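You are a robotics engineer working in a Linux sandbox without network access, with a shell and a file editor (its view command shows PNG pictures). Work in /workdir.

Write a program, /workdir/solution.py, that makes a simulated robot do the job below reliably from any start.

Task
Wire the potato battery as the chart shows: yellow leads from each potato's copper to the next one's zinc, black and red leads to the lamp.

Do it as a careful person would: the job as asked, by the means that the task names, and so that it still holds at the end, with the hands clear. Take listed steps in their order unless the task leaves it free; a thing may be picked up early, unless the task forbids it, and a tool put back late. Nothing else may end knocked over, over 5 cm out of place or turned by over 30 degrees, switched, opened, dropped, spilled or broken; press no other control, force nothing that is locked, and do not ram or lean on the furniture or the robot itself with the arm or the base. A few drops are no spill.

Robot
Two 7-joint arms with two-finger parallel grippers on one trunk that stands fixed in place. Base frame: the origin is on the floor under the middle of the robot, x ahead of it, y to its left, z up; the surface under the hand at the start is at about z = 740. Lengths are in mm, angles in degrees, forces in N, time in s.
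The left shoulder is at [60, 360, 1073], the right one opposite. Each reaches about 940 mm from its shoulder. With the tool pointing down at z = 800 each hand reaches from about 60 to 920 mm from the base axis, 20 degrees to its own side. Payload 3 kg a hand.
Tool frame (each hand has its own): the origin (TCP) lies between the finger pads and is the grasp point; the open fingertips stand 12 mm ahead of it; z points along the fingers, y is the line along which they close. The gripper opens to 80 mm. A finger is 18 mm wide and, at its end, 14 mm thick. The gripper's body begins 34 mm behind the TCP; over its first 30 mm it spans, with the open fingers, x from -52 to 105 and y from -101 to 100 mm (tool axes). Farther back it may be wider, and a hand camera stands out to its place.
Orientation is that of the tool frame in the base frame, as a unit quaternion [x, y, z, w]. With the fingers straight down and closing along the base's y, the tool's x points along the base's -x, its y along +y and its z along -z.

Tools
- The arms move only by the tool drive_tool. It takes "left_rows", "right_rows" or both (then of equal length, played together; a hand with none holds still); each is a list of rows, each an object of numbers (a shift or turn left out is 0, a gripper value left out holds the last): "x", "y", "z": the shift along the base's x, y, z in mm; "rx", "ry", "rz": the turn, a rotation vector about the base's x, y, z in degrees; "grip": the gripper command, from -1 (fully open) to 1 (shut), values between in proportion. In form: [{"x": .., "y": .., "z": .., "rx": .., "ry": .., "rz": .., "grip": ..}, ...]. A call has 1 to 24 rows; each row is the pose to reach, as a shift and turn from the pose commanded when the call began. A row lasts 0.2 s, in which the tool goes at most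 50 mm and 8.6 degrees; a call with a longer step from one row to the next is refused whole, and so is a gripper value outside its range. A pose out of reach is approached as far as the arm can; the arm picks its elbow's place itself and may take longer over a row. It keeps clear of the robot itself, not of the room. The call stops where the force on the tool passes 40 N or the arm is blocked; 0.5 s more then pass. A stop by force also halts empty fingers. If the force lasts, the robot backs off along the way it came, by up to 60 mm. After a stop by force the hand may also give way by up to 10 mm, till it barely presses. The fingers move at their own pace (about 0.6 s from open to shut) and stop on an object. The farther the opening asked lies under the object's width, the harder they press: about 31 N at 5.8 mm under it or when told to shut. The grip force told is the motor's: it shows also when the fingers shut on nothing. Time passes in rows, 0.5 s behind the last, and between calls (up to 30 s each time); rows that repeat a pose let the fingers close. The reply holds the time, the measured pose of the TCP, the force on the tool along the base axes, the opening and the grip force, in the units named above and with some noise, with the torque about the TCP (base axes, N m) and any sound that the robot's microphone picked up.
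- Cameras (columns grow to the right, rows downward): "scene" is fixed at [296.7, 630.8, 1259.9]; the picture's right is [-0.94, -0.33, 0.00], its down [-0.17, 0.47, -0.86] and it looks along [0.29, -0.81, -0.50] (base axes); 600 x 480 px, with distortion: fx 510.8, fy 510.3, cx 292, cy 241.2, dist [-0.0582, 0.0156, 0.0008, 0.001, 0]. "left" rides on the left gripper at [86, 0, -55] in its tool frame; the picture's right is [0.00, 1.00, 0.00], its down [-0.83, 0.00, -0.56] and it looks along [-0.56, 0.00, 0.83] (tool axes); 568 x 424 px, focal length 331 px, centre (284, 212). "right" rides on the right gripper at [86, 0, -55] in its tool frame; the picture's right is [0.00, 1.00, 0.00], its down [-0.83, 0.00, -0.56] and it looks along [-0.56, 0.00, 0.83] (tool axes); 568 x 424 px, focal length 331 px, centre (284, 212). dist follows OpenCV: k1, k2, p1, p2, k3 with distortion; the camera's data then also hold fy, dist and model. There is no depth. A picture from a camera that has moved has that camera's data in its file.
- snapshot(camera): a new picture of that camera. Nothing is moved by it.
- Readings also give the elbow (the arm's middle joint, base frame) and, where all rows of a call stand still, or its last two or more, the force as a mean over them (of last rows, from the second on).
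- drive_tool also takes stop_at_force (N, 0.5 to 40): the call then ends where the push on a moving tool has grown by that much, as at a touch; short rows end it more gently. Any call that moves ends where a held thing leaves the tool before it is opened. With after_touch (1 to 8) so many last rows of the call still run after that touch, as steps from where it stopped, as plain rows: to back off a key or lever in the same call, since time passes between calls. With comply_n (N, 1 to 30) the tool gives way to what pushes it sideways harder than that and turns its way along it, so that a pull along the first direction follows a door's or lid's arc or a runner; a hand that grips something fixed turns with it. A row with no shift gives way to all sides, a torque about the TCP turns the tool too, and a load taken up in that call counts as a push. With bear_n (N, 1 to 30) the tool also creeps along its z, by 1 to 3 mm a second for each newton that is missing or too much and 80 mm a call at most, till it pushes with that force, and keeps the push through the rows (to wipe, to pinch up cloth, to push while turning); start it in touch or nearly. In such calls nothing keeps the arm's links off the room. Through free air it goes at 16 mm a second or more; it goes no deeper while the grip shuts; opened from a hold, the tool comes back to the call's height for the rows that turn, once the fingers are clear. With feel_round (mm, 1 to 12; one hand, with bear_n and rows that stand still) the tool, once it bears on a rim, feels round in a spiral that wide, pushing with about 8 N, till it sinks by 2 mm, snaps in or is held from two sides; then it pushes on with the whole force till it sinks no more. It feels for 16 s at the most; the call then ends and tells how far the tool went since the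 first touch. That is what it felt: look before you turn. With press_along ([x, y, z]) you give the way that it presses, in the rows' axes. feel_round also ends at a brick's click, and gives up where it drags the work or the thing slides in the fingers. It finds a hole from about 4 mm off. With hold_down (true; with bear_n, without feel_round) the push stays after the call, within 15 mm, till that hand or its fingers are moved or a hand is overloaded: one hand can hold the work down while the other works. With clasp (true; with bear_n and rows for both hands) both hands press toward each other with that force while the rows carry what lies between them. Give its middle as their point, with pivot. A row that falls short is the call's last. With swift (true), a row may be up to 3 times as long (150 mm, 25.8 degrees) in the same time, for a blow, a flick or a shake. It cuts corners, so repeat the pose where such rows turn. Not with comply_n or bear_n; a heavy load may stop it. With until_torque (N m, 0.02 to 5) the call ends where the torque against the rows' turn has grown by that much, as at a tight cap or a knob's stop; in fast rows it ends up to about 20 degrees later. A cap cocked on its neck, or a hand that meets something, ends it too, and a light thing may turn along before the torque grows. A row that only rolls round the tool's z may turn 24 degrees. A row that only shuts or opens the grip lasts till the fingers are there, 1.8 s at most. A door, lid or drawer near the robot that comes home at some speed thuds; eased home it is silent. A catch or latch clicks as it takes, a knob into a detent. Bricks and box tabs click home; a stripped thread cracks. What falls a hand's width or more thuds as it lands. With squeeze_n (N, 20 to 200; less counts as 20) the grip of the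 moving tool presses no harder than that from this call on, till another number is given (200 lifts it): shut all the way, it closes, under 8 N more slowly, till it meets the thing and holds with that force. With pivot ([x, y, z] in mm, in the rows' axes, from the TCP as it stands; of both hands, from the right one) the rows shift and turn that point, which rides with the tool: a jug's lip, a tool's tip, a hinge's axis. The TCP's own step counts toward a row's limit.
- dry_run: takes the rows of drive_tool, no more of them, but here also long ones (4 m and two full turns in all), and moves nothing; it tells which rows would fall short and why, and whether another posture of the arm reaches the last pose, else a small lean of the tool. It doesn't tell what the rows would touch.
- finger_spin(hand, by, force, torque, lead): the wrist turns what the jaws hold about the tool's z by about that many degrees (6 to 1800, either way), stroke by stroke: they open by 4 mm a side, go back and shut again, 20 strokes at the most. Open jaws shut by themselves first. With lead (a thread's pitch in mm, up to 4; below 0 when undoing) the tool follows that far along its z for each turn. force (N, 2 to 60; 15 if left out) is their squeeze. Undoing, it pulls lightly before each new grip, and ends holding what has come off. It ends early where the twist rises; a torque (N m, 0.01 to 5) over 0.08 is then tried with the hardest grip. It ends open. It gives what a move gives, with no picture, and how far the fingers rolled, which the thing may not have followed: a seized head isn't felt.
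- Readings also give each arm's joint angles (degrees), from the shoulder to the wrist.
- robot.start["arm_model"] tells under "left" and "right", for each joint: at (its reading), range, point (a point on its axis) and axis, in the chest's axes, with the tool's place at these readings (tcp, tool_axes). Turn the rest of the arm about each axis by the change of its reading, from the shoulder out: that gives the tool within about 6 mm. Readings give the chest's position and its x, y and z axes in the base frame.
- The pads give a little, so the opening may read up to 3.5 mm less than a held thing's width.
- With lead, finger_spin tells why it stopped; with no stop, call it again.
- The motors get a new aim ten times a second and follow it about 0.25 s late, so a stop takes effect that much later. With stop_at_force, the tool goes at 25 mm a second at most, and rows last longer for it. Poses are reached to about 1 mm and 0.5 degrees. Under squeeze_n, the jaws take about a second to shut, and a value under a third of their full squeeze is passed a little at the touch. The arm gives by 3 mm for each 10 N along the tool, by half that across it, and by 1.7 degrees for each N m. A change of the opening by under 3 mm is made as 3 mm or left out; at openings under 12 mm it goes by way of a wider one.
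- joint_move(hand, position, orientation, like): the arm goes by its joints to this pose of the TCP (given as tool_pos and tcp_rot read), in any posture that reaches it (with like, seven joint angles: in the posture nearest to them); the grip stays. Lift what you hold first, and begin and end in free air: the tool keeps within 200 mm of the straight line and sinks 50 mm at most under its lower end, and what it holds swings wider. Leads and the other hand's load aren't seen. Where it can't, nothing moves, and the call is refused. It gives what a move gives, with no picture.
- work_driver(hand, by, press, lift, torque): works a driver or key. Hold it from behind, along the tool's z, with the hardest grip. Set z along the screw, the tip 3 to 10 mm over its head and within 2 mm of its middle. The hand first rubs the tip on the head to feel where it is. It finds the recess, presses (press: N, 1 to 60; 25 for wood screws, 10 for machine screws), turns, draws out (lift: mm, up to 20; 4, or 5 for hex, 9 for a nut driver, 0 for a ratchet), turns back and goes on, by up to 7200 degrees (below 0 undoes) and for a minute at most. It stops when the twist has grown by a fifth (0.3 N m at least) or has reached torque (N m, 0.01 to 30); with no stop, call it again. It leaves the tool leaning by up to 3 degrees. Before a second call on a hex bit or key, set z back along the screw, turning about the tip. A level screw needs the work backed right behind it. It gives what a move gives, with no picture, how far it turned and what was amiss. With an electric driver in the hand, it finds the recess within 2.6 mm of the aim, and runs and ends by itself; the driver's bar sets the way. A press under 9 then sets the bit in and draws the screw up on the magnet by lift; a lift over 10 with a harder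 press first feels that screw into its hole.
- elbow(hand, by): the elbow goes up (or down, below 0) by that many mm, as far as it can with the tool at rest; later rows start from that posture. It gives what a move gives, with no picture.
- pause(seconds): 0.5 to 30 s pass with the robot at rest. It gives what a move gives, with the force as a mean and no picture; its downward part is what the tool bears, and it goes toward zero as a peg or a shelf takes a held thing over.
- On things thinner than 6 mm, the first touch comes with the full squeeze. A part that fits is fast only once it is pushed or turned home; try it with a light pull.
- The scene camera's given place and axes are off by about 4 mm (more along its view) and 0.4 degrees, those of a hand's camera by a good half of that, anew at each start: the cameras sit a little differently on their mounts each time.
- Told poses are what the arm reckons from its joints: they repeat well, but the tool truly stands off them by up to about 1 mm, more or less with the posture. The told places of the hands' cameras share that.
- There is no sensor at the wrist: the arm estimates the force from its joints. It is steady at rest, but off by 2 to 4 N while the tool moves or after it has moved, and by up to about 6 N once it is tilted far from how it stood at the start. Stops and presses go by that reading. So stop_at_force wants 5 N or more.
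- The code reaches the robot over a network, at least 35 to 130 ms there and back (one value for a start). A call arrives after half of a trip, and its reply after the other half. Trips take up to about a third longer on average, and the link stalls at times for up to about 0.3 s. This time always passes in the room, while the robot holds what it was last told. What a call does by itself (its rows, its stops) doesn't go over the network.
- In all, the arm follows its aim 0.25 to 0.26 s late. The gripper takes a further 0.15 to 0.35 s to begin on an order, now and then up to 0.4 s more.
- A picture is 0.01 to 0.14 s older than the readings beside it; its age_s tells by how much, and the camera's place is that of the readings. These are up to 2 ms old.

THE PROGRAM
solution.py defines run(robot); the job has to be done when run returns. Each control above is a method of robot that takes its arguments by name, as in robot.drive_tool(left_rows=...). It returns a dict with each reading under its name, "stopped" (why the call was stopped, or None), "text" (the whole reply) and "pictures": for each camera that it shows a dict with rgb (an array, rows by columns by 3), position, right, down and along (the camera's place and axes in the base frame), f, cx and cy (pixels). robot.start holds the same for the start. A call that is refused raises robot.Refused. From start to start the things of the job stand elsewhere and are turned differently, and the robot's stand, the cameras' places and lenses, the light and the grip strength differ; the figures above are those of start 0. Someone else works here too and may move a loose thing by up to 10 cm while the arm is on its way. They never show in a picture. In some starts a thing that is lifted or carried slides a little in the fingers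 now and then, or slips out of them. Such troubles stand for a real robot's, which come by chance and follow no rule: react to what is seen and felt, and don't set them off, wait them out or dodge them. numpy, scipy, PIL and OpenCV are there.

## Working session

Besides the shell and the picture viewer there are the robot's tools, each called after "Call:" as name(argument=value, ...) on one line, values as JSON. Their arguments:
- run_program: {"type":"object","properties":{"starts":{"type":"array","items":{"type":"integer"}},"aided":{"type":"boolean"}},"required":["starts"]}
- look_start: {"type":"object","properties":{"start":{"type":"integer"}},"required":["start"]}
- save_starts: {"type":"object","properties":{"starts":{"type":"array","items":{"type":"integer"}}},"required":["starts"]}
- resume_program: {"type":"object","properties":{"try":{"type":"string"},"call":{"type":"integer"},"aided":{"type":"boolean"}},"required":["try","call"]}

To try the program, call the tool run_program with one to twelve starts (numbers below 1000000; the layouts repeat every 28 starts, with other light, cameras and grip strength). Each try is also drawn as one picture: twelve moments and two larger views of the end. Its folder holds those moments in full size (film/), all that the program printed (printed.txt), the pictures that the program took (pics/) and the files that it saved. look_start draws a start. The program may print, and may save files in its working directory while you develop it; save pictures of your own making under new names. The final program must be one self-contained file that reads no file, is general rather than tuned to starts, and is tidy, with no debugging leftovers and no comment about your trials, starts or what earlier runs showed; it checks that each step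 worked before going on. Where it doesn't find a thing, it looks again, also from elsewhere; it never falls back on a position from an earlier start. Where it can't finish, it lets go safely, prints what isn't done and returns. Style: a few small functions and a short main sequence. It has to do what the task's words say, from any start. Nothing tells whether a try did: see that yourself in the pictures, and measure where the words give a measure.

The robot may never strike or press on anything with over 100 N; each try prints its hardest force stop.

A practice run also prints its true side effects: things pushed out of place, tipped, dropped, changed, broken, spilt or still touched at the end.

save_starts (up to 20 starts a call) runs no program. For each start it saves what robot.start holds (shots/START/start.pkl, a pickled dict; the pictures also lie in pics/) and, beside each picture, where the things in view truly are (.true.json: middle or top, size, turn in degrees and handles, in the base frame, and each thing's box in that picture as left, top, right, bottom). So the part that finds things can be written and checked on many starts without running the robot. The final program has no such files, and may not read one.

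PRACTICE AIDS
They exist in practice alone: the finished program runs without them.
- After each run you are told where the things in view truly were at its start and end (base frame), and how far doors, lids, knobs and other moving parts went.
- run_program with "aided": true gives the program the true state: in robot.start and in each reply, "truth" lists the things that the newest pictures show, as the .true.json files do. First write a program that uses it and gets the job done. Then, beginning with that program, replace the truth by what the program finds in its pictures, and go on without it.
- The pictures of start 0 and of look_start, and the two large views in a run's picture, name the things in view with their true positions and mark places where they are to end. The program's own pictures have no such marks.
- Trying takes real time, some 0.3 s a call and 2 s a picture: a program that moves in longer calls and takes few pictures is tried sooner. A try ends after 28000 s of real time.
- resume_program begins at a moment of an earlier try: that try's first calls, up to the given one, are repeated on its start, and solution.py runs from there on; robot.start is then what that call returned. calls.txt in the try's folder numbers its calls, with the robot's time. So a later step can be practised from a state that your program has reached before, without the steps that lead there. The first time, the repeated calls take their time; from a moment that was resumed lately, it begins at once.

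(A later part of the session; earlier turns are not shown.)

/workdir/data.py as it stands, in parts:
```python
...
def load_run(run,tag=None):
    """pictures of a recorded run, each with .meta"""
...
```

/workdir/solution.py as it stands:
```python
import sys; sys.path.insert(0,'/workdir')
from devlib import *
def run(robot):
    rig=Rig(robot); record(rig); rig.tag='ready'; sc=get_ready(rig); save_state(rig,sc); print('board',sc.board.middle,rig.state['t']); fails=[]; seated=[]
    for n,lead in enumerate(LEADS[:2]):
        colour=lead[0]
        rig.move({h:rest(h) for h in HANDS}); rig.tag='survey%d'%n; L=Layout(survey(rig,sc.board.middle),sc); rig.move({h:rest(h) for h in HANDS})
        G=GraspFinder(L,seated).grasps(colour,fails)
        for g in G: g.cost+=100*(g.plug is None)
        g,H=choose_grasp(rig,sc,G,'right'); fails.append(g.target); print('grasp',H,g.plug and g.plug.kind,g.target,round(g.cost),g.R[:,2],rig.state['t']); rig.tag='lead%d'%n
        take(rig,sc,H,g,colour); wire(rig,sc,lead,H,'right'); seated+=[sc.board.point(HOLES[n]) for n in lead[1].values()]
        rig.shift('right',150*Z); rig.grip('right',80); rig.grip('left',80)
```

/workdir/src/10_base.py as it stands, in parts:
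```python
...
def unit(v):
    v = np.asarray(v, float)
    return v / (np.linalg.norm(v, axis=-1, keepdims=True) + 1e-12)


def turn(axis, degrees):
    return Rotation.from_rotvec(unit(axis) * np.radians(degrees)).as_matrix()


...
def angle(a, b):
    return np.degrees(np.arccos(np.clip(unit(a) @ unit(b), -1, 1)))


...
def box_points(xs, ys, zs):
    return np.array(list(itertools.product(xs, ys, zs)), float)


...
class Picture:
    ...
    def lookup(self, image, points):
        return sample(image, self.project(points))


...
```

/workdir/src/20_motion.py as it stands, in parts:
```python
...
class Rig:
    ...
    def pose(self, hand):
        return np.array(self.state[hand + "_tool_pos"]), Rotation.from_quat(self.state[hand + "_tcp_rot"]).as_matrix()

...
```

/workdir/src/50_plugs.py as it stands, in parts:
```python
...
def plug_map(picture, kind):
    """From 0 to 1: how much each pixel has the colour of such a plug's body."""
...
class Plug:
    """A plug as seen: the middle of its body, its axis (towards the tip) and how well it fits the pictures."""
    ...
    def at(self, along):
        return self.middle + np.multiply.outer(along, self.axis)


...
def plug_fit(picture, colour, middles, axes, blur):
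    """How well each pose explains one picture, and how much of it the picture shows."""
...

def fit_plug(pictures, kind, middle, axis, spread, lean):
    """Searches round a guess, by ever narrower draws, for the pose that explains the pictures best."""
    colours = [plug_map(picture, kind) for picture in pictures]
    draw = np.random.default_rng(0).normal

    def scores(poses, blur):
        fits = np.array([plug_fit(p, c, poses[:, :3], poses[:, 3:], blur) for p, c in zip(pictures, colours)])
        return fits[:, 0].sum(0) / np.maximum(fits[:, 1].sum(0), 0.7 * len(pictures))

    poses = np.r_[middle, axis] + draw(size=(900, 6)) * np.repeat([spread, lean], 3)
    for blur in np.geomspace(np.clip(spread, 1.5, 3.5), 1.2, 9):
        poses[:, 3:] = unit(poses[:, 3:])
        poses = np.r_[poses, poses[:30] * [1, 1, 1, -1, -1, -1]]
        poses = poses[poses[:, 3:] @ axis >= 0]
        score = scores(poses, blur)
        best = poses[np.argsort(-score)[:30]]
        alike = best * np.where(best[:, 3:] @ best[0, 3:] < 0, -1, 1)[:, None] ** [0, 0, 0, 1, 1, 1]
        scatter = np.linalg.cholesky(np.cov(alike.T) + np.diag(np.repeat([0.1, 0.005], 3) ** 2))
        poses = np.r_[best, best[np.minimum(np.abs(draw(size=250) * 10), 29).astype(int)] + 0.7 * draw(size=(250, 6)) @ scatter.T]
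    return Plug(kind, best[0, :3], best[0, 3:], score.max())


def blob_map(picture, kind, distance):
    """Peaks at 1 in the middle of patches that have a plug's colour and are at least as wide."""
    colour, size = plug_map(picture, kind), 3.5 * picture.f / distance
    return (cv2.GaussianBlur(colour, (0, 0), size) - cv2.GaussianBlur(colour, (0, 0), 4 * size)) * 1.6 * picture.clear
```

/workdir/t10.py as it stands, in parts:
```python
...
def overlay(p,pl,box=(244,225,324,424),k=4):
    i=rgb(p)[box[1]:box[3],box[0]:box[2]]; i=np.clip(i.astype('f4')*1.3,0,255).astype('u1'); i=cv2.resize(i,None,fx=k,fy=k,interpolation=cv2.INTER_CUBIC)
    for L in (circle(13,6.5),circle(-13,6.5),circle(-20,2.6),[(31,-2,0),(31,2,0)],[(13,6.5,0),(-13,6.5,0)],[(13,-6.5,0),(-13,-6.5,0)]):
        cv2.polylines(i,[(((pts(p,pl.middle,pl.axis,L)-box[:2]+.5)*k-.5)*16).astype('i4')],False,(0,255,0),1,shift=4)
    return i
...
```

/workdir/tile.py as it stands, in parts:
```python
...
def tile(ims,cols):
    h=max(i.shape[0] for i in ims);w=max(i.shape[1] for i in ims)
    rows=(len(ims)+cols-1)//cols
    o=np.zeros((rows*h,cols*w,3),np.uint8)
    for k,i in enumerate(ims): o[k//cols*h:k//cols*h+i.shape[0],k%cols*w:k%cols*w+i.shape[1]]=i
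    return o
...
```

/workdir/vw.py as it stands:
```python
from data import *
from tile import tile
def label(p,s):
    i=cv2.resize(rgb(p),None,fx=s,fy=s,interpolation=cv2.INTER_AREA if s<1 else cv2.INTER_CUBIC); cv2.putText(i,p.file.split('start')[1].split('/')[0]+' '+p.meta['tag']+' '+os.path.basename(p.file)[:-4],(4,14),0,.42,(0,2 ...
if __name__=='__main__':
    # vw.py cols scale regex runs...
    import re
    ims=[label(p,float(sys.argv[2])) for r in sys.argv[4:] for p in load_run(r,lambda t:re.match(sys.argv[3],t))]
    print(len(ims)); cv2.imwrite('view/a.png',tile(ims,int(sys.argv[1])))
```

View /workdir/runs/018_start0/film.png

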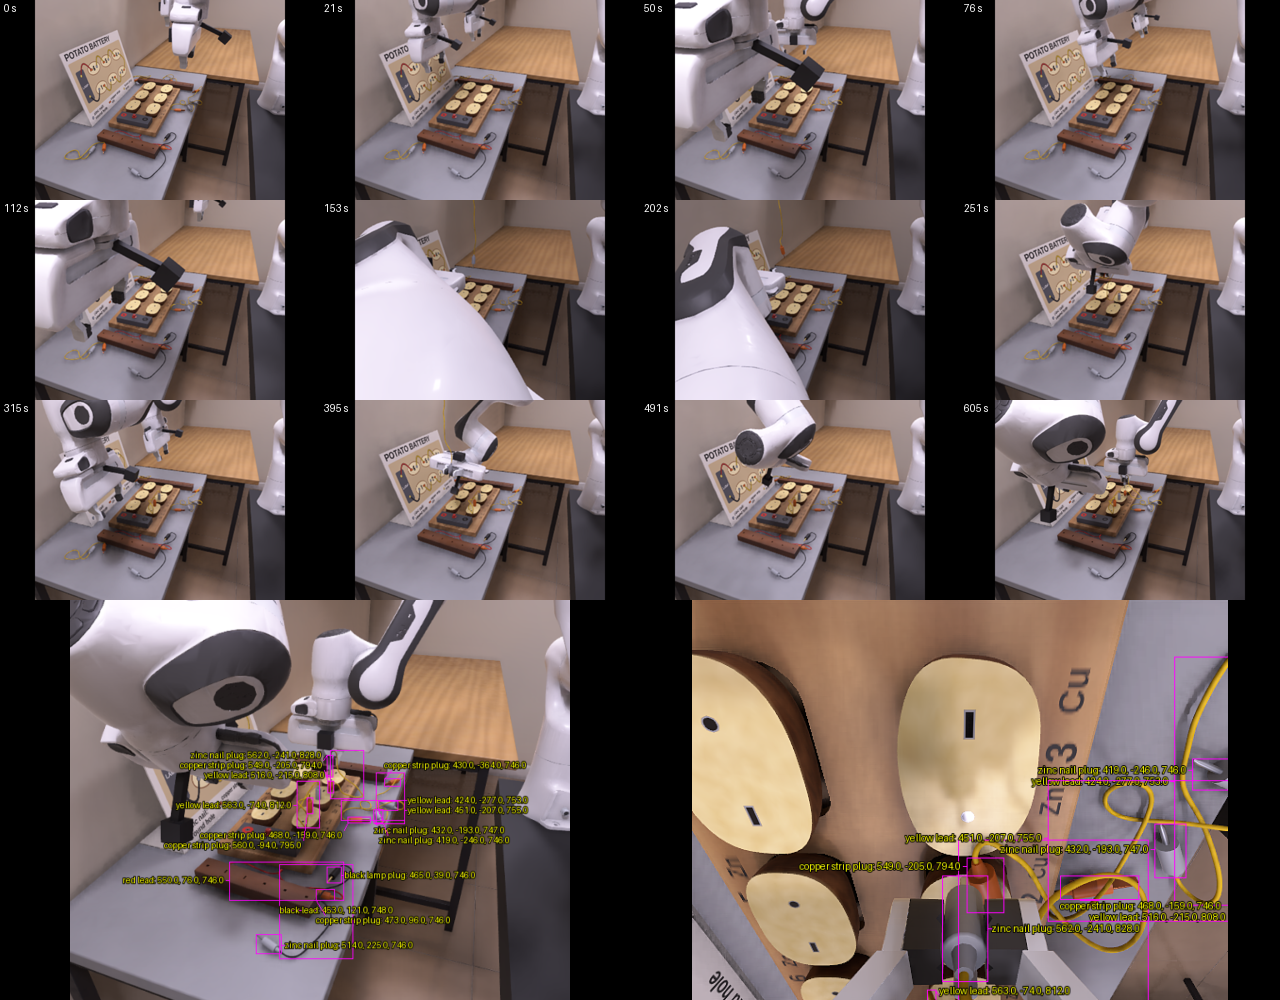

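```bash
cd /workdir; cat runs/018_start0/printed.txt | cut -c1-220 | head -120
```

```text
board [ 605.69 -172.68  787.35] 59.3
grasp right copper [ 578.58 -438.76  746.35] 26 [ 0.  0. -1.] 103.8
down [0.62 0.36 1.85] right t 124.3  [579.2, -438.4, 754.5] F [0.6, 0.1, 3.7] w 20.9 []
  hang [('zinc', 0.89, [-31.0, 13.0, -325.0], 31)]
  near zinc 0.88 [ 549.47  -56.12 1002.39] [-0.04  0.3  -0.95] None 0
  caught left t 165.4  [549.4, -52.3, 990.5] F [0.3, -1.0, 1.6] w 11.8 []
  over right t 187.0  [549.6, -69.3, 1273.8] F [-0.6, -2.3, 0.2] w 12.0 []
  hang [('copper', 1.06, [10.0, 16.0, -295.0], 17)]
  near copper 0.96 [ 589.9   -53.51 1034.49] [-0.15 -0.11 -0.98] [-0.4   0.91 -0.04] -20
  near copper 0.87 [ 593.56  -58.41 1036.01] [-0.22 -0.13 -0.97] [-0.07  0.99 -0.12] 0
  caught left t 219.7  [591.3, -59.9, 1024.1] F [1.5, -2.5, 1.6] w 11.8 []
  sight [0.66 0.25 0.  ] [ 0.   0.  40.5]
   probe 6 5.9 [-3.2 -0.7  1.7]
   push right t 238.8  [560.4, -151.9, 810.5] F [-1.6, -1.6, 11.5] w 12.0 ['heard: snap']
  over right t 255.6  [561.2, -20.3, 986.8] F [-1.1, -3.8, -1.3] w 12.0 []
  sight [0.67 0.6  0.  ] [ 0.   0.  40.5]
   probe 6 1.5 [-4.4  1.6  7.9]
   probe 8 1.7 [-5.1  1.  10.4]
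   probe 10 2.2 [-6.1  0.4 13.2]
  sight [0.76 0.45 0.  ] [ 0.   0.  40.5]
   probe 6 5.0 [-4.1  0.5  5. ]
   probe 8 5.7 [-6.  -0.8  8.5]
   push right t 286.4  [560.0, -93.1, 810.3] F [-1.4, 0.7, 9.9] w 11.8 ['heard: snap']
grasp left copper [656.8  161.03 746.35] 42 [ 0.  0. -1.] 336.0
down [-0.4   1.07  0.25] left t 354.6  [656.4, 162.1, 752.9] F [-1.6, -1.0, 1.7] w 30.2 []
  hang [('zinc', 0.97, [13.0, -25.0, -329.0], 11)]
  near zinc 0.86 [ 592.51   44.83 1002.23] [ 0.14  0.11 -0.98] None 0
  caught right t 395.4  [594.0, 46.4, 990.7] F [-0.6, -4.5, -3.7] w 12.0 []
  hang [('copper', 1.09, [10.0, 42.0, -319.0], 23)]
  near copper 0.98 [ 589.94  -27.24 1010.75] [ 0.04 -0.5  -0.87] [-0.94 -0.32  0.14] 60
  near copper 0.69 [ 551.72  -37.29 1007.21] [ 0.39 -0.04 -0.92] [-0.13 -0.99 -0.01] 5
  caught left t 429.8  [556.2, -37.5, 995.2] F [1.0, -0.9, 1.7] w 11.8 []
  over right t 451.5  [557.0, -54.6, 1272.9] F [-3.4, -4.2, -0.1] w 12.7 []
  hang [('zinc', 0.99, [-0.0, 18.0, -297.0], 17)]
  near zinc 0.9 [ 579.62  -52.64 1033.99] [ 0.03 -0.28 -0.96] None 35
  near zinc 0.89 [ 579.68  -52.22 1033.6 ] [ 0.03 -0.31 -0.95] None 40
  near zinc 0.73 [ 564.38  -63.76 1034.31] [ 0.31  0.34 -0.89] None 0
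  caught left t 493.6  [568.5, -59.0, 1023.5] F [0.5, -0.1, 1.5] w 12.0 []
  sight [0.52 0.13 0.  ] [ 0.   0.  40.5]
   probe 6 4.9 [ 1.2 -0.1  3.1]
   probe 8 4.9 [-0.4 -0.8  7.6]
   probe 10 4.9 [-2.1 -1.3 11.8]
   probe 12 4.9 [-3.3 -2.  16.5]
   push right t 511.6  [561.8, -193.1, 823.1] F [-2.6, -2.8, 24.1] w 12.7 []
   push right t 528.8  [562.5, -196.5, 812.3] F [-3.1, -1.3, 5.3] w 7.4 []
  over right t 545.5  [560.8, -59.3, 987.1] F [-0.3, -4.0, -2.7] w 12.0 []
  sight [0.6  0.39 0.  ] [ 0.   0.  40.5]
   probe 6 0.5 [-3.4 -3.2 14.2]
  sight [0.71 0.57 0.  ] [ 0.   0.  40.5]
   probe 6 0.5 [-0.1 -3.8 11. ]
   probe 8 0.7 [-0.9 -4.8 15.3]
  sight [0.63 0.39 0.  ] [ 0.   0.  40.5]
   probe 6 0.4 [-1.9 -1.5 14.8]
  sight [0.69 0.47 0.  ] [ 0.   0.  40.5]
   probe 6 0.5 [-5.6 -3.2 13.5]
  sight [0.63 0.37 0.  ] [ 0.   0.  40.5]
   probe 6 0.6 [-1.6 -3.5 13.9]
  sight [0.5  0.45 0.  ] [ 0.   0.  40.5]
   probe 6 0.7 [-2.1 -4.1 10.8]
   probe 8 0.8 [-3.2 -4.8 15.3]
  sight [0.84 0.17 0.  ] [ 0.   0.  40.5]
   probe 6 0.5 [-4.1 -1.3 12.2]
  sight [0.81 0.36 0.  ] [ 0.   0.  40.5]
   probe 6 0.4 [-5.1 -1.9 13.5]
  sight [0.87 0.29 0.  ] [ 0.   0.  40.5]
   probe 6 0.0 [-4.6 -3.4 11.6]
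   probe 8 0.2 [-5.6 -4.7 15.5]
  sight [0.7  0.31 0.  ] [ 0.   0.  40.5]
   probe 6 1.4 [-3.8 -0.2 12.3]
Traceback (most recent call last):
  File "solution.py", line 11, in run
    take(rig,sc,H,g,colour); wire(rig,sc,lead,H,'right'); seated+=[sc.board.point(HOLES[n]) for n in lead[1].values()]
                             ~~~~^^^^^^^^^^^^^^^^^^^^^^^
  File "/workdir/src/95_main.py", line 26, in wire
    plug_in(rig, inserter, second, holes[second])
    ~~~~~~~^^^^^^^^^^^^^^^^^^^^^^^^^^^^^^^^^^^^^^
  File "/workdir/src/85_insert.py", line 65, in plug_in
    raise Setback("the plug did not enter its hole")
devlib.Setback: the plug did not enter its hole
```

```bash
cd /workdir; grep -l feel_round runs/*/solution.py; python - <<'E'
import re
s=open('src/50_plugs.py').read()
a=s.index('def fit_plug('); b=s.index('def blob_map(')
new='''def search(scores, poses, blurs):
    """Draws ever narrower round the best poses (middle and axis); returns the very best and its score."""
    draw = np.random.default_rng(0).normal
    for blur in blurs:
        poses[:, 3:] = unit(poses[:, 3:])
        score = scores(poses, blur)
        best = poses[np.argsort(-score)[:30]]
        alike = best * np.where(best[:, 3:] @ best[0, 3:] < 0, -1, 1)[:, None] ** [0, 0, 0, 1, 1, 1]
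        scatter = np.linalg.cholesky(np.cov(alike.T) + np.diag(np.repeat([0.1, 0.005], 3) ** 2))
        drawn = best[np.minimum(np.abs(draw(size=280) * 10), 29).astype(int)] + 0.7 * draw(size=(280, 6)) @ scatter.T
        poses = np.r_[best, drawn, best * [1, 1, 1, -1, -1, -1]]
    return best[0, :3], best[0, 3:], score.max()


def scattered(middle, axis, spread, lean, R=np.eye(3)):
    """Poses round a guess; spread and lean may differ along the axes of R."""
    shifts, leans = np.random.default_rng(1).normal(size=(2, 1200, 3))
    return np.c_[middle + shifts * spread @ R.T, axis + leans * lean @ R.T]


def fit_plug(pictures, kind, middle, axis, spread, lean):
    """The pose near a guess that explains the pictures' colours best."""
    colours = [plug_map(picture, kind) for picture in pictures]

    def scores(poses, blur):
        fits = np.array([plug_fit(p, c, poses[:, :3], poses[:, 3:], blur) for p, c in zip(pictures, colours)])
        return fits[:, 0].sum(0) / np.maximum(fits[:, 1].sum(0), 0.7 * len(pictures)) - (poses[:, 3:] @ axis < 0)

    return Plug(kind, *search(scores, scattered(middle, axis, spread, lean), np.geomspace(np.clip(spread, 1.5, 3.5), 1.2, 9)))


@functools.lru_cache
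def sharp_edges(kind, from_behind):
    """Points on a plug's edges with their outward normals: along the axis, across it, and towards the far front rim."""
    def arc(along, radius, side, degrees):
        return [(along, radius * c, radius * s, 0.72 * s, c, 0.72 * s)
                for c, s in zip(np.cos(np.radians(degrees)), side * np.sin(np.radians(degrees)))]

    def flanks(alongs, radius):
        return [(along, side * radius, 0, 0, side, 0) for along in alongs for side in (-1, 1)]

    rows = flanks(np.linspace(-9, 11, 5), RADIUS) + arc(13, RADIUS, 1, (25, 45, 65, 115, 135, 155))
    rows += arc(-12.3, 6.3, -1, (20, 35, 50, 130, 145, 160))
    if from_behind:
        rows += arc(-12, 6.3, 1, (45, 75, 105, 135)) + arc(-20.1, 2.4, -1, (20, 45, 135, 160)) + flanks([-18.6], 2.6)
    else:
        rows += arc(13, RADIUS, -1, range(30, 151, 20))
    rows += [(BODY / 2 + TIP, across, 1.8 * (kind == "copper"), 0.72, 0, 0.72) for across in (-0.3, -0.1, 0.1, 0.3)]
    return np.array(rows + flanks((22, 25.5), 1.7) * (kind != "copper"))


def sharpness(picture, kind, poses, blur):
    """How strongly a close picture changes across the edges of a plug in each pose."""
    middles, axes = poses[:, :3], poses[:, 3:]
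    view = middles - picture.eye
    gap, from_behind = blur * np.linalg.norm(view[0]) / picture.f, bool(axes[0] @ view[0] > 0)
    across, edges = unit(np.cross(axes, view)), sharp_edges(kind, from_behind)
    basis = np.stack([axes, across, np.cross(across, axes) * (-1 if from_behind else 1)], 1)
    inner, outer = (picture.lookup(picture.log, middles[:, None] + (edges[:, :3] + k * gap * edges[:, 3:]) @ basis) for k in (-1, 1))
    step = np.linalg.norm(inner - outer, axis=-1)
    return (step / (step + 0.3)).mean(1)


def sharpen(pictures, plug):
    """The plug's pose, made exact by its edges in close pictures."""
    def scores(poses, blur):
        return np.mean([sharpness(picture, plug.kind, poses, blur) for picture in pictures], 0) - (poses[:, 3:] @ plug.axis < 0.9)

    return Plug(plug.kind, *search(scores, scattered(plug.middle, plug.axis, 1.2, 0.08), np.geomspace(2.5, 0.9, 10)))


def fit_held(picture, pose, plug):
    """A plug between the pads, in the tool's axes; it may have slid or swivelled there from its usual place."""
    position, R = pose
    colour, inside = plug_map(picture, plug.kind), box_points((-9, -3, 3, 9), [0], [0])[:, 0]

    def scores(poses, blur):
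        world = np.c_[position + poses[:, :3] @ R.T, poses[:, 3:] @ R.T]
        body = picture.lookup(colour, world[:, None, :3] + inside[:, None] * world[:, None, 3:]).mean(1)
        skew = 0.02 * poses[:, 1] ** 2 + 12 * poses[:, 4] ** 2
        moved = 0.003 * np.linalg.norm(poses[:, :3] - plug.middle, axis=1) + 0.12 * np.linalg.norm(poses[:, 3:] - plug.axis, axis=1)
        return sharpness(picture, plug.kind, world, blur) + 0.05 * body - skew - moved

    fits = [search(scores, scattered(plug.middle, plug.axis, [wide, 0.4, wide], wide * np.array([0.05, 0.002, 0.05])), np.geomspace(blur, 0.9, 10))
            for wide, blur in ((1.0, 2.0), (3.0, 2.0), (5.0, 3.0))]
    return Plug(plug.kind, *max(fits, key=lambda fit: fit[2]))


'''
open('src/50_plugs.py','w').write(s[:a]+new+s[b:])
E
cat > t12.py <<'E'
from t10 import *
def held_cases(runs):
    for r in runs:
        for p in load_run(r,lambda t:t.startswith('lead')):
            if 9.5<p.meta['width']<14.5 and p.meta['truth']:
                pos,R=p.meta['poses'][p.hand]; Ts=[t for t in p.meta['truth'] if 'plug' in t['name'] and np.linalg.norm(t['centre']-pos)<25]
                if Ts: yield p,Ts[0]
if __name__=='__main__':
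  ims=[]
  for p,T in held_cases(sys.argv[1:]):
    pos,R=p.meta['poses'][p.hand]; kind=T['name'].split()[0]; c=(T['centre']-pos)@R
    if abs(R[2,2])>.95 and c[2]<9: continue
    axial=c[2]>9 and abs(c[0])<9 and (abs(R[2,2])>.95 or c[2]>12)
    nom=Plug(kind,np.array([0,0,9.5]),Z) if axial else Plug(kind,np.array([-12,0,-1.]),X)
    t=time.time(); f=fit_held(p,(pos,R),nom)
    print(p.file.split('start')[1][:14],kind,'ax' if axial else 'side',p.meta['width'],round(f.score,2),'true',c,'err',f.at(5.5)-c,'tilt',round(angle(R@f.axis,-Z),1),T['tilt'],'%.1fs'%(time.time()-t))
    ims.append(overlay(p,Plug(kind,pos+R@f.middle,R@f.axis),k=2))
  cv2.imwrite('view/a.png',tile(ims[:30],10))
E
python t12.py runs/018_start*
```

```text
0/pics/195_lef copper side 11.8 0.78 true [-7.29  0.19 -0.97] err [ 0.88  0.43 -0.07] tilt 15.3 15 0.1s
0/pics/235_rig copper ax 12.0 0.74 true [ 1.62 -0.22 16.2 ] err [-0.25 -0.85  0.13] tilt 2.5 2 0.1s
0/pics/241_rig copper ax 11.8 0.74 true [ 1.4   0.36 15.5 ] err [ 0.17 -1.41  0.13] tilt 1.2 1 0.1s
0/pics/333_rig zinc side 12.0 0.64 true [-6.38  0.13  0.32] err [ 1.4  -1.45 -0.95] tilt 13.0 13 0.1s
0/pics/366_lef copper side 11.8 0.74 true [-12.61   0.7    6.99] err [ 2.24 -0.5  -0.6 ] tilt 24.1 24 0.0s
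0/pics/421_lef zinc side 12.0 0.67 true [-8.76 -0.49  6.37] err [ 2.04  0.42 -0.45] tilt 20.5 21 0.1s
0/pics/427_rig copper ax 12.7 0.51 true [-7.99  0.14 10.11] err [12.26 -1.21  2.81] tilt 9.9 4 0.1s
0/pics/474_rig zinc ax 12.0 0.62 true [-5.8  -0.04 16.8 ] err [ 0.24 -0.74 -0.53] tilt 0.7 17 0.1s
0/pics/478_rig zinc ax 12.0 0.63 true [-5.22  0.53 15.89] err [ 3.01 -1.03 -2.92] tilt 8.0 17 0.1s
0/pics/483_rig zinc ax 12.0 0.63 true [-5.48 -0.06 16.31] err [-3.13 -0.88  2.46] tilt 4.1 18 0.1s
0/pics/487_rig zinc ax 12.0 0.62 true [-6.1   0.35 15.8 ] err [ 3.81 -1.22 -3.14] tilt 11.1 18 0.1s
0/pics/492_rig zinc ax 12.0 0.64 true [-5.5  -0.24 16.  ] err [-0.66 -0.34  0.28] tilt 0.3 18 0.1s
0/pics/496_rig zinc ax 12.0 0.63 true [-5.88 -0.11 15.41] err [-2.67 -0.56  2.71] tilt 7.5 19 0.1s
0/pics/501_rig zinc ax 12.0 0.63 true [-5.3   0.43 15.5 ] err [ 0.29 -1.33 -0.5 ] tilt 3.4 19 0.1s
0/pics/505_rig zinc ax 12.0 0.61 true [-5.7   0.63 15.8 ] err [ 3.51 -1.38 -2.68] tilt 8.4 19 0.1s
0/pics/509_rig zinc ax 12.0 0.62 true [-5.3  -0.27 16.1 ] err [ 2.22 -0.31 -2.34] tilt 7.5 19 0.1s
0/pics/514_rig zinc ax 12.0 0.62 true [-6.4   0.33 15.3 ] err [ 2.4  -1.25 -1.52] tilt 12.9 20 0.1s
20/pics/146_le zinc side 11.9 0.63 true [-5.55  0.31 -1.12] err [-1.51  0.02  0.69] tilt 14.6 14 0.1s
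20/pics/213_le copper side 11.9 0.68 true [-6.53 -0.21 -0.66] err [-0.65  0.41  0.88] tilt 26.2 26 0.1s
20/pics/220_ri zinc ax 12.2 0.66 true [ 2.15  0.16 17.79] err [ 0.48 -0.29 -0.36] tilt 1.4 0 0.1s
20/pics/224_ri zinc ax 12.2 0.66 true [ 2.55  0.56 16.79] err [ 0.66 -0.8   0.11] tilt 3.0 2 0.1s
20/pics/228_ri zinc ax 12.2 0.65 true [ 2.55  0.16 16.39] err [ 0.4  -0.2   0.59] tilt 4.4 3 0.1s
20/pics/233_ri zinc ax 12.2 0.64 true [ 3.12  0.74 16.9 ] err [ 0.62 -0.82  0.06] tilt 5.7 4 0.1s
20/pics/237_ri zinc ax 12.2 0.66 true [ 3.22  0.74 15.9 ] err [ 1.3  -0.6   0.01] tilt 6.9 6 0.1s
20/pics/241_ri zinc ax 12.2 0.65 true [ 3.22  0.72 16.69] err [ 1.26 -0.48 -0.48] tilt 7.4 7 0.1s
20/pics/245_ri zinc ax 12.2 0.65 true [ 4.13  1.07 15.9 ] err [ 1.03 -0.91 -0.3 ] tilt 10.2 9 0.1s
20/pics/250_ri zinc ax 11.9 0.61 true [ 4.6   0.74 15.6 ] err [ 0.55 -0.69 -0.08] tilt 10.8 10 0.1s
20/pics/254_ri zinc ax 11.9 0.63 true [ 4.52  0.17 15.09] err [ 0.91 -0.18  0.34] tilt 12.5 11 0.1s
20/pics/258_ri zinc ax 11.9 0.58 true [ 4.5   0.35 14.7 ] err [ 0.9  -0.38  0.09] tilt 12.5 12 0.1s
7/pics/157_lef zinc side 11.8 0.67 true [-7.45 -0.49 -1.03] err [ 0.78 -0.22 -0.34] tilt 22.7 22 0.1s
7/pics/214_lef copper side 11.8 0.69 true [-8.03  0.06 -0.98] err [-0.36 -0.98  0.86] tilt 14.9 14 0.0s
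7/pics/221_rig zinc ax 12.2 0.65 true [ 2.15  0.09 16.29] err [1.8  0.89 0.04] tilt 9.2 9 0.1s
7/pics/225_rig zinc ax 12.2 0.63 true [ 3.22 -0.13 16.2 ] err [0.64 0.84 0.87] tilt 12.0 11 0.1s
7/pics/230_rig zinc ax 12.2 0.62 true [ 3.32  0.07 15.4 ] err [0.82 0.97 0.62] tilt 14.3 13 0.1s
7/pics/235_rig zinc ax 12.2 0.63 true [ 3.72  0.17 15.7 ] err [0.8  0.74 0.1 ] tilt 17.5 16 0.1s
7/pics/239_rig zinc ax 12.2 0.59 true [ 3.82  0.57 15.5 ] err [1.02 0.59 0.09] tilt 19.1 18 0.1s
7/pics/244_rig zinc ax 12.2 0.6 true [ 4.5   0.47 15.8 ] err [ 0.26  0.75 -0.03] tilt 19.4 18 0.1s
7/pics/249_rig zinc ax 12.2 0.59 true [ 5.4   0.34 15.1 ] err [ 1.6   0.57 -0.98] tilt 21.8 22 0.1s
7/pics/254_rig zinc ax 12.2 0.55 true [ 5.78  0.46 14.31] err [0.18 1.   0.69] tilt 26.0 25 0.1s
7/pics/313_rig copper ax 12.0 0.75 true [ 0.46 -0.1  14.9 ] err [-0.41  1.1   0.21] tilt 1.3 2 0.1s
7/pics/317_rig copper ax 12.0 0.74 true [ 0.14 -0.22 14.9 ] err [-0.03  1.32  0.32] tilt 1.1 2 0.1s
```

```bash
cd /workdir; cat > t13.py <<'E'
from t12 import *
ims=[]
for p,T in held_cases(['runs/018_start0','runs/018_start20']):
    n=os.path.basename(p.file)[:3]
    if n not in ('474','483','492','220','245','235'): continue
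    pos,R=p.meta['poses'][p.hand]; kind=T['name'].split()[0]; c=(T['centre']-pos)@R
    f=fit_held(p,(pos,R),Plug(kind,np.array([0,0,9.5]),Z)); ims.append(overlay(p,Plug(kind,pos+R@f.middle,R@f.axis),box=(239,200,329,424),k=3))
    print(n,T)
cv2.imwrite('view/a.png',tile(ims,6))
E
python t13.py | cut -c1-330
```

```text
235 {'name': 'copper strip plug', 'centre': [561.0, -96.0, 827.0], 'size': [13.0, 13.0, 51.0], 'yaw': 85.0, 'tilt': 2, 'foot_top_z': [802.0, 853.0]}
474 {'name': 'zinc nail plug', 'centre': [561.0, -246.0, 826.0], 'size': [13.0, 13.0, 51.0], 'yaw': 42.0, 'tilt': 17, 'foot_top_z': [799.0, 853.0]}
483 {'name': 'zinc nail plug', 'centre': [561.0, -244.0, 827.0], 'size': [13.0, 13.0, 51.0], 'yaw': 43.0, 'tilt': 18, 'foot_top_z': [800.0, 854.0]}
492 {'name': 'zinc nail plug', 'centre': [562.0, -242.0, 827.0], 'size': [13.0, 13.0, 51.0], 'yaw': 43.0, 'tilt': 18, 'foot_top_z': [800.0, 854.0]}
220 {'name': 'zinc nail plug', 'centre': [461.0, -205.0, 825.0], 'size': [13.0, 13.0, 51.0], 'yaw': 114.0, 'tilt': 0, 'foot_top_z': [800.0, 851.0]}
245 {'name': 'zinc nail plug', 'centre': [459.0, -207.0, 826.0], 'size': [13.0, 13.0, 51.0], 'yaw': 112.0, 'tilt': 9, 'foot_top_z': [800.0, 853.0]}
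```

View /workdir/view/a.png

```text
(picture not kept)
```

```bash
cd /workdir; cat > t13.py <<'E'
from t12 import *
ims=[]
for p,T in held_cases(['runs/018_start0']):
    n=os.path.basename(p.file)[:3]
    if n not in ('474','483','492','427'): continue
    pos,R=p.meta['poses'][p.hand]; kind=T['name'].split()[0]; c=(T['centre']-pos)@R
    for tilt in (-24,-18,-12,-6,0):
        ax=R@turn(Y,tilt)@Z
        f=search(lambda q,b:sharpness(p,kind,q,b)-5*(1-q[:,3:]@ax)*10,scattered(T['centre']-5.5*ax,ax,1.,.01),np.geomspace(2,.9,8)); f=Plug(kind,*f)
        print(n,tilt,round(f.score,3),(f.at(5.5)-T['centre'])@R,end=' | ')
        if tilt==-18 and n!='427' or tilt==-6 and n=='427': ims.append(overlay(p,f,box=(239,200,329,424),k=3))
    print()
cv2.imwrite('view/a.png',tile(ims,6))
E
python t13.py | cut -c1-330
```

```text
427 -24 0.524 [ 4.34 -1.36 -0.96] | 427 -18 0.495 [-1.04 -1.09  2.83] | 427 -12 0.485 [ 3.87 -1.36 -2.15] | 427 -6 0.574 [ 2.06 -1.23 -0.61] | 427 0 0.523 [ 0.03 -1.05  0.77] | 
474 -24 0.517 [ 2.49 -1.18  2.21] | 474 -18 0.609 [ 1.84 -1.12 -0.58] | 474 -12 0.592 [ 7.57 -1.02 -2.69] | 474 -6 0.588 [ 1.2  -1.07 -0.77] | 474 0 0.618 [-0.09 -0.74 -0.36] | 
483 -24 0.514 [ 2.22 -1.18  1.58] | 483 -18 0.634 [ 2.67 -1.01 -1.81] | 483 -12 0.619 [ 3.36 -1.47 -0.67] | 483 -6 0.641 [-2.61 -0.92  2.15] | 483 0 0.596 [-0.86 -1.04 -0.4 ] | 
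492 -24 0.533 [ 3.04 -0.82  2.32] | 492 -18 0.629 [ 1.29 -0.47 -0.24] | 492 -12 0.597 [-0.18 -0.37  0.96] | 492 -6 0.559 [-1.11 -0.37  1.27] | 492 0 0.634 [-0.74 -0.35  0.3 ] | 
```

View /workdir/view/a.png

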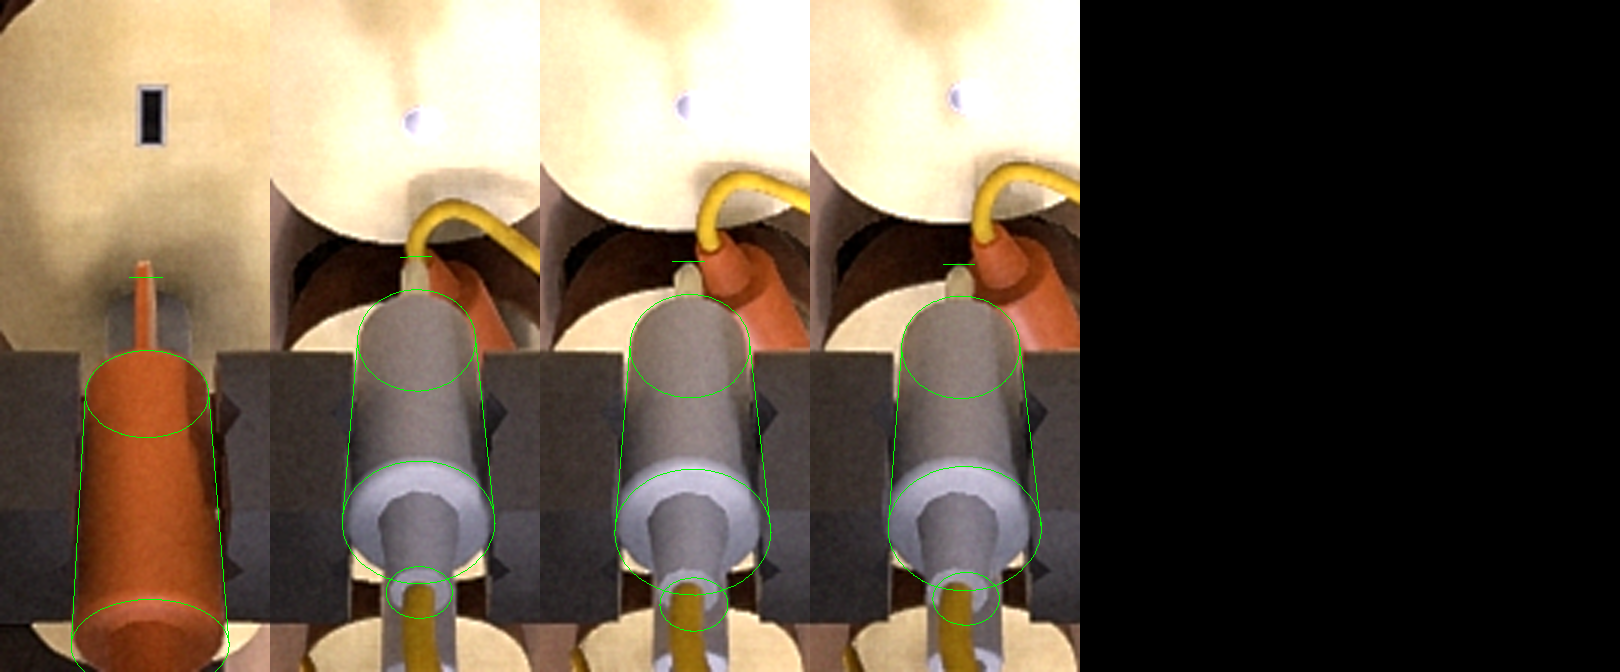

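```bash
cd /workdir; python - <<'E'
s=open('src/50_plugs.py').read()
a=s.index('def fit_held('); b=s.index('def blob_map(')
new='''def fit_held(picture, pose, plug):
    """A plug between the pads, in the tool's axes; it may have slid or swivelled there from its usual place."""
    position, R = pose
    colour = plug_map(picture, plug.kind)
    inside = np.r_[box_points((-12, -4, 4), (-4.5, 4.5), [0]), box_points([-12], (-3.5, 3.5), (-4, 4)), box_points((-15, -18), (-2, 2), [0])]

    def scores(poses, blur):
        middles, axes = position + poses[:, :3] @ R.T, poses[:, 3:] @ R.T
        basis = np.stack([axes, np.broadcast_to(R[:, 1], axes.shape), np.cross(axes, R[:, 1])], 1)
        filled = picture.lookup(colour, middles[:, None] + inside @ basis).mean(1)
        skew = 0.02 * poses[:, 1] ** 2 + 12 * poses[:, 4] ** 2
        moved = 0.003 * np.linalg.norm(poses[:, :3] - plug.middle, axis=1) + 0.08 * np.linalg.norm(poses[:, 3:] - plug.axis, axis=1)
        return sharpness(picture, plug.kind, np.c_[middles, axes], blur) + 0.25 * (filled - 1) - skew - moved

    fits = []
    for swivel, spread in ((0, 1.0), (0, 4.0), (-16, 3.0), (16, 3.0)):
        M = turn(Y, swivel)
        poses = scattered(M @ plug.middle, M @ plug.axis, [spread, 0.4, spread], [0.03 * spread, 0.005, 0.03 * spread])
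        fits.append(search(scores, poses, np.geomspace(2.2, 0.9, 10)))
    return Plug(plug.kind, *max(fits, key=lambda fit: fit[2]))


'''
open('src/50_plugs.py','w').write(s[:a]+new+s[b:])
E
python t12.py runs/018_start* | cut -c1-110 | awk 'NR<22 || NR%3==0'
```

```text
0/pics/195_lef copper side 11.8 0.62 true [-7.29  0.19 -0.97] err [ 1.36  0.43 -0.09] tilt 14.7 15 0.1s
0/pics/235_rig copper ax 12.0 0.67 true [ 1.62 -0.22 16.2 ] err [ 0.15 -0.83 -0.27] tilt 2.2 2 0.1s
0/pics/241_rig copper ax 11.8 0.64 true [ 1.4   0.36 15.5 ] err [ 0.25 -1.42  0.08] tilt 1.2 1 0.1s
0/pics/333_rig zinc side 12.0 0.55 true [-6.38  0.13  0.32] err [ 2.82 -1.41 -1.04] tilt 10.5 13 0.1s
0/pics/366_lef copper side 11.8 0.63 true [-12.61   0.7    6.99] err [ 2.5  -0.19 -0.67] tilt 24.0 24 0.1s
0/pics/421_lef zinc side 12.0 0.61 true [-8.76 -0.49  6.37] err [1.41 0.4  0.02] tilt 20.5 21 0.1s
0/pics/427_rig copper ax 12.7 0.41 true [-7.99  0.14 10.11] err [ 2.38 -0.95  0.54] tilt 22.1 4 0.1s
0/pics/474_rig zinc ax 12.0 0.52 true [-5.8  -0.04 16.8 ] err [ 1.17 -1.1  -0.14] tilt 16.0 17 0.1s
0/pics/478_rig zinc ax 12.0 0.55 true [-5.22  0.53 15.89] err [ 2.06 -1.28 -1.36] tilt 15.9 17 0.1s
0/pics/483_rig zinc ax 12.0 0.56 true [-5.48 -0.06 16.31] err [ 0.78 -0.84 -0.46] tilt 15.3 18 0.1s
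0/pics/487_rig zinc ax 12.0 0.55 true [-6.1   0.35 15.8 ] err [-0.42 -1.49  1.63] tilt 15.9 18 0.1s
0/pics/492_rig zinc ax 12.0 0.54 true [-5.5  -0.24 16.  ] err [ 1.12 -0.47 -0.09] tilt 16.7 18 0.1s
0/pics/496_rig zinc ax 12.0 0.55 true [-5.88 -0.11 15.41] err [ 2.12 -0.61 -0.76] tilt 17.9 19 0.1s
0/pics/501_rig zinc ax 12.0 0.54 true [-5.3   0.43 15.5 ] err [ 0.23 -1.39  0.54] tilt 16.4 19 0.1s
0/pics/505_rig zinc ax 12.0 0.55 true [-5.7   0.63 15.8 ] err [ 0.9  -1.65 -0.01] tilt 16.9 19 0.1s
0/pics/509_rig zinc ax 12.0 0.55 true [-5.3  -0.27 16.1 ] err [ 0.69 -0.7  -0.34] tilt 17.7 19 0.1s
0/pics/514_rig zinc ax 12.0 0.54 true [-6.4   0.33 15.3 ] err [ 1.46 -1.23  0.51] tilt 15.8 20 0.1s
20/pics/146_le zinc side 11.9 0.58 true [-5.55  0.31 -1.12] err [-1.57  0.16  0.87] tilt 14.1 14 0.1s
20/pics/213_le copper side 11.9 0.53 true [-6.53 -0.21 -0.66] err [-0.87  0.35  0.99] tilt 26.1 26 0.1s
20/pics/220_ri zinc ax 12.2 0.61 true [ 2.15  0.16 17.79] err [ 0.14 -0.29 -0.14] tilt 1.6 0 0.1s
20/pics/224_ri zinc ax 12.2 0.61 true [ 2.55  0.56 16.79] err [ 0.66 -0.74  0.12] tilt 3.0 2 0.1s
20/pics/237_ri zinc ax 12.2 0.61 true [ 3.22  0.74 15.9 ] err [ 1.03 -0.61  0.19] tilt 7.1 6 0.1s
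20/pics/250_ri zinc ax 11.9 0.56 true [ 4.6   0.74 15.6 ] err [ 0.71 -0.73 -0.05] tilt 12.3 10 0.1s
7/pics/157_lef zinc side 11.8 0.63 true [-7.45 -0.49 -1.03] err [ 1.5  -0.24 -0.8 ] tilt 22.6 22 0.1s
7/pics/225_rig zinc ax 12.2 0.59 true [ 3.22 -0.13 16.2 ] err [0.74 0.88 0.78] tilt 12.0 11 0.1s
7/pics/239_rig zinc ax 12.2 0.54 true [ 3.82  0.57 15.5 ] err [0.94 0.69 0.12] tilt 18.7 18 0.1s
7/pics/254_rig zinc ax 12.2 0.52 true [ 5.78  0.46 14.31] err [-0.04  0.94  0.93] tilt 27.0 25 0.1s
```

```bash
cd /workdir; grep -n "" runs/018_start20/calls.txt | sed -n '150,178p' | cut -c1-150; cat runs/018_start20/printed.txt | head -12 | cut -c1-200
```

```text
150:150 205.7 s snapshot
151:151 207.4 s drive_tool
152:152 207.5 s snapshot
153:153 209.2 s drive_tool
154:154 209.3 s snapshot
155:155 210.7 s drive_tool
156:156 210.8 s snapshot
157:157 212.1 s drive_tool
158:158 215.5 s drive_tool
159:159 216.5 s drive_tool
160:160 216.6 s snapshot
161:161 217.8 s drive_tool
162:162 217.9 s snapshot
163:163 219.2 s drive_tool
164:164 219.3 s snapshot
165:165 220.7 s drive_tool
166:166 222.9 s drive_tool
167:167 224.1 s drive_tool
168:168 224.2 s snapshot
169:169 225.2 s drive_tool
170:170 225.3 s snapshot
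171:171 227.3 s drive_tool
172:172 227.4 s snapshot
173:173 229.5 s drive_tool
174:174 231.5 s drive_tool
175:175 232.5 s drive_tool
176:176 232.5 s snapshot
177:177 233.6 s drive_tool
178:178 233.6 s snapshot
board [ 505.47 -222.78  786.9 ] 63.0
grasp right copper [331.9   15.24 745.9 ] 2 [ 0.  0. -1.] 104.9
down [ 0.8  -0.44  0.3 ] right t 124.0  [332.7, 14.8, 752.5] F [0.8, 0.4, 2.2] w 21.2 []
  hang [('zinc', 0.89, [1.0, -33.0, -323.0], 12)]
  near zinc 0.8 [ 547.11 -105.   1006.84] [-0.22 -0.1  -0.97] None 0
  caught left t 165.8  [544.5, -105.7, 995.8] F [-1.0, 0.6, 2.5] w 11.9 []
  over right t 186.4  [544.4, -123.0, 1274.5] F [1.8, 1.3, 0.3] w 12.2 []
  hang [('copper', 0.88, [10.0, 9.0, -301.0], 31)]
  near copper 0.73 [ 555.59  -61.61 1029.15] [ 0.35  0.35 -0.87] [-0.93  0.26 -0.27] 95
  near copper 0.58 [ 537.56  -60.29 1026.72] [-0.25  0.44 -0.86] [-0.82 -0.57 -0.05] 50
  near copper 0.71 [ 533.01  -72.77 1028.26] [-0.45  0.09 -0.89] [-0.64  0.66  0.4 ] -45
  near copper 0.79 [ 532.72  -73.92 1029.13] [-0.45  0.1  -0.89] [-0.57  0.73  0.37] -40
```

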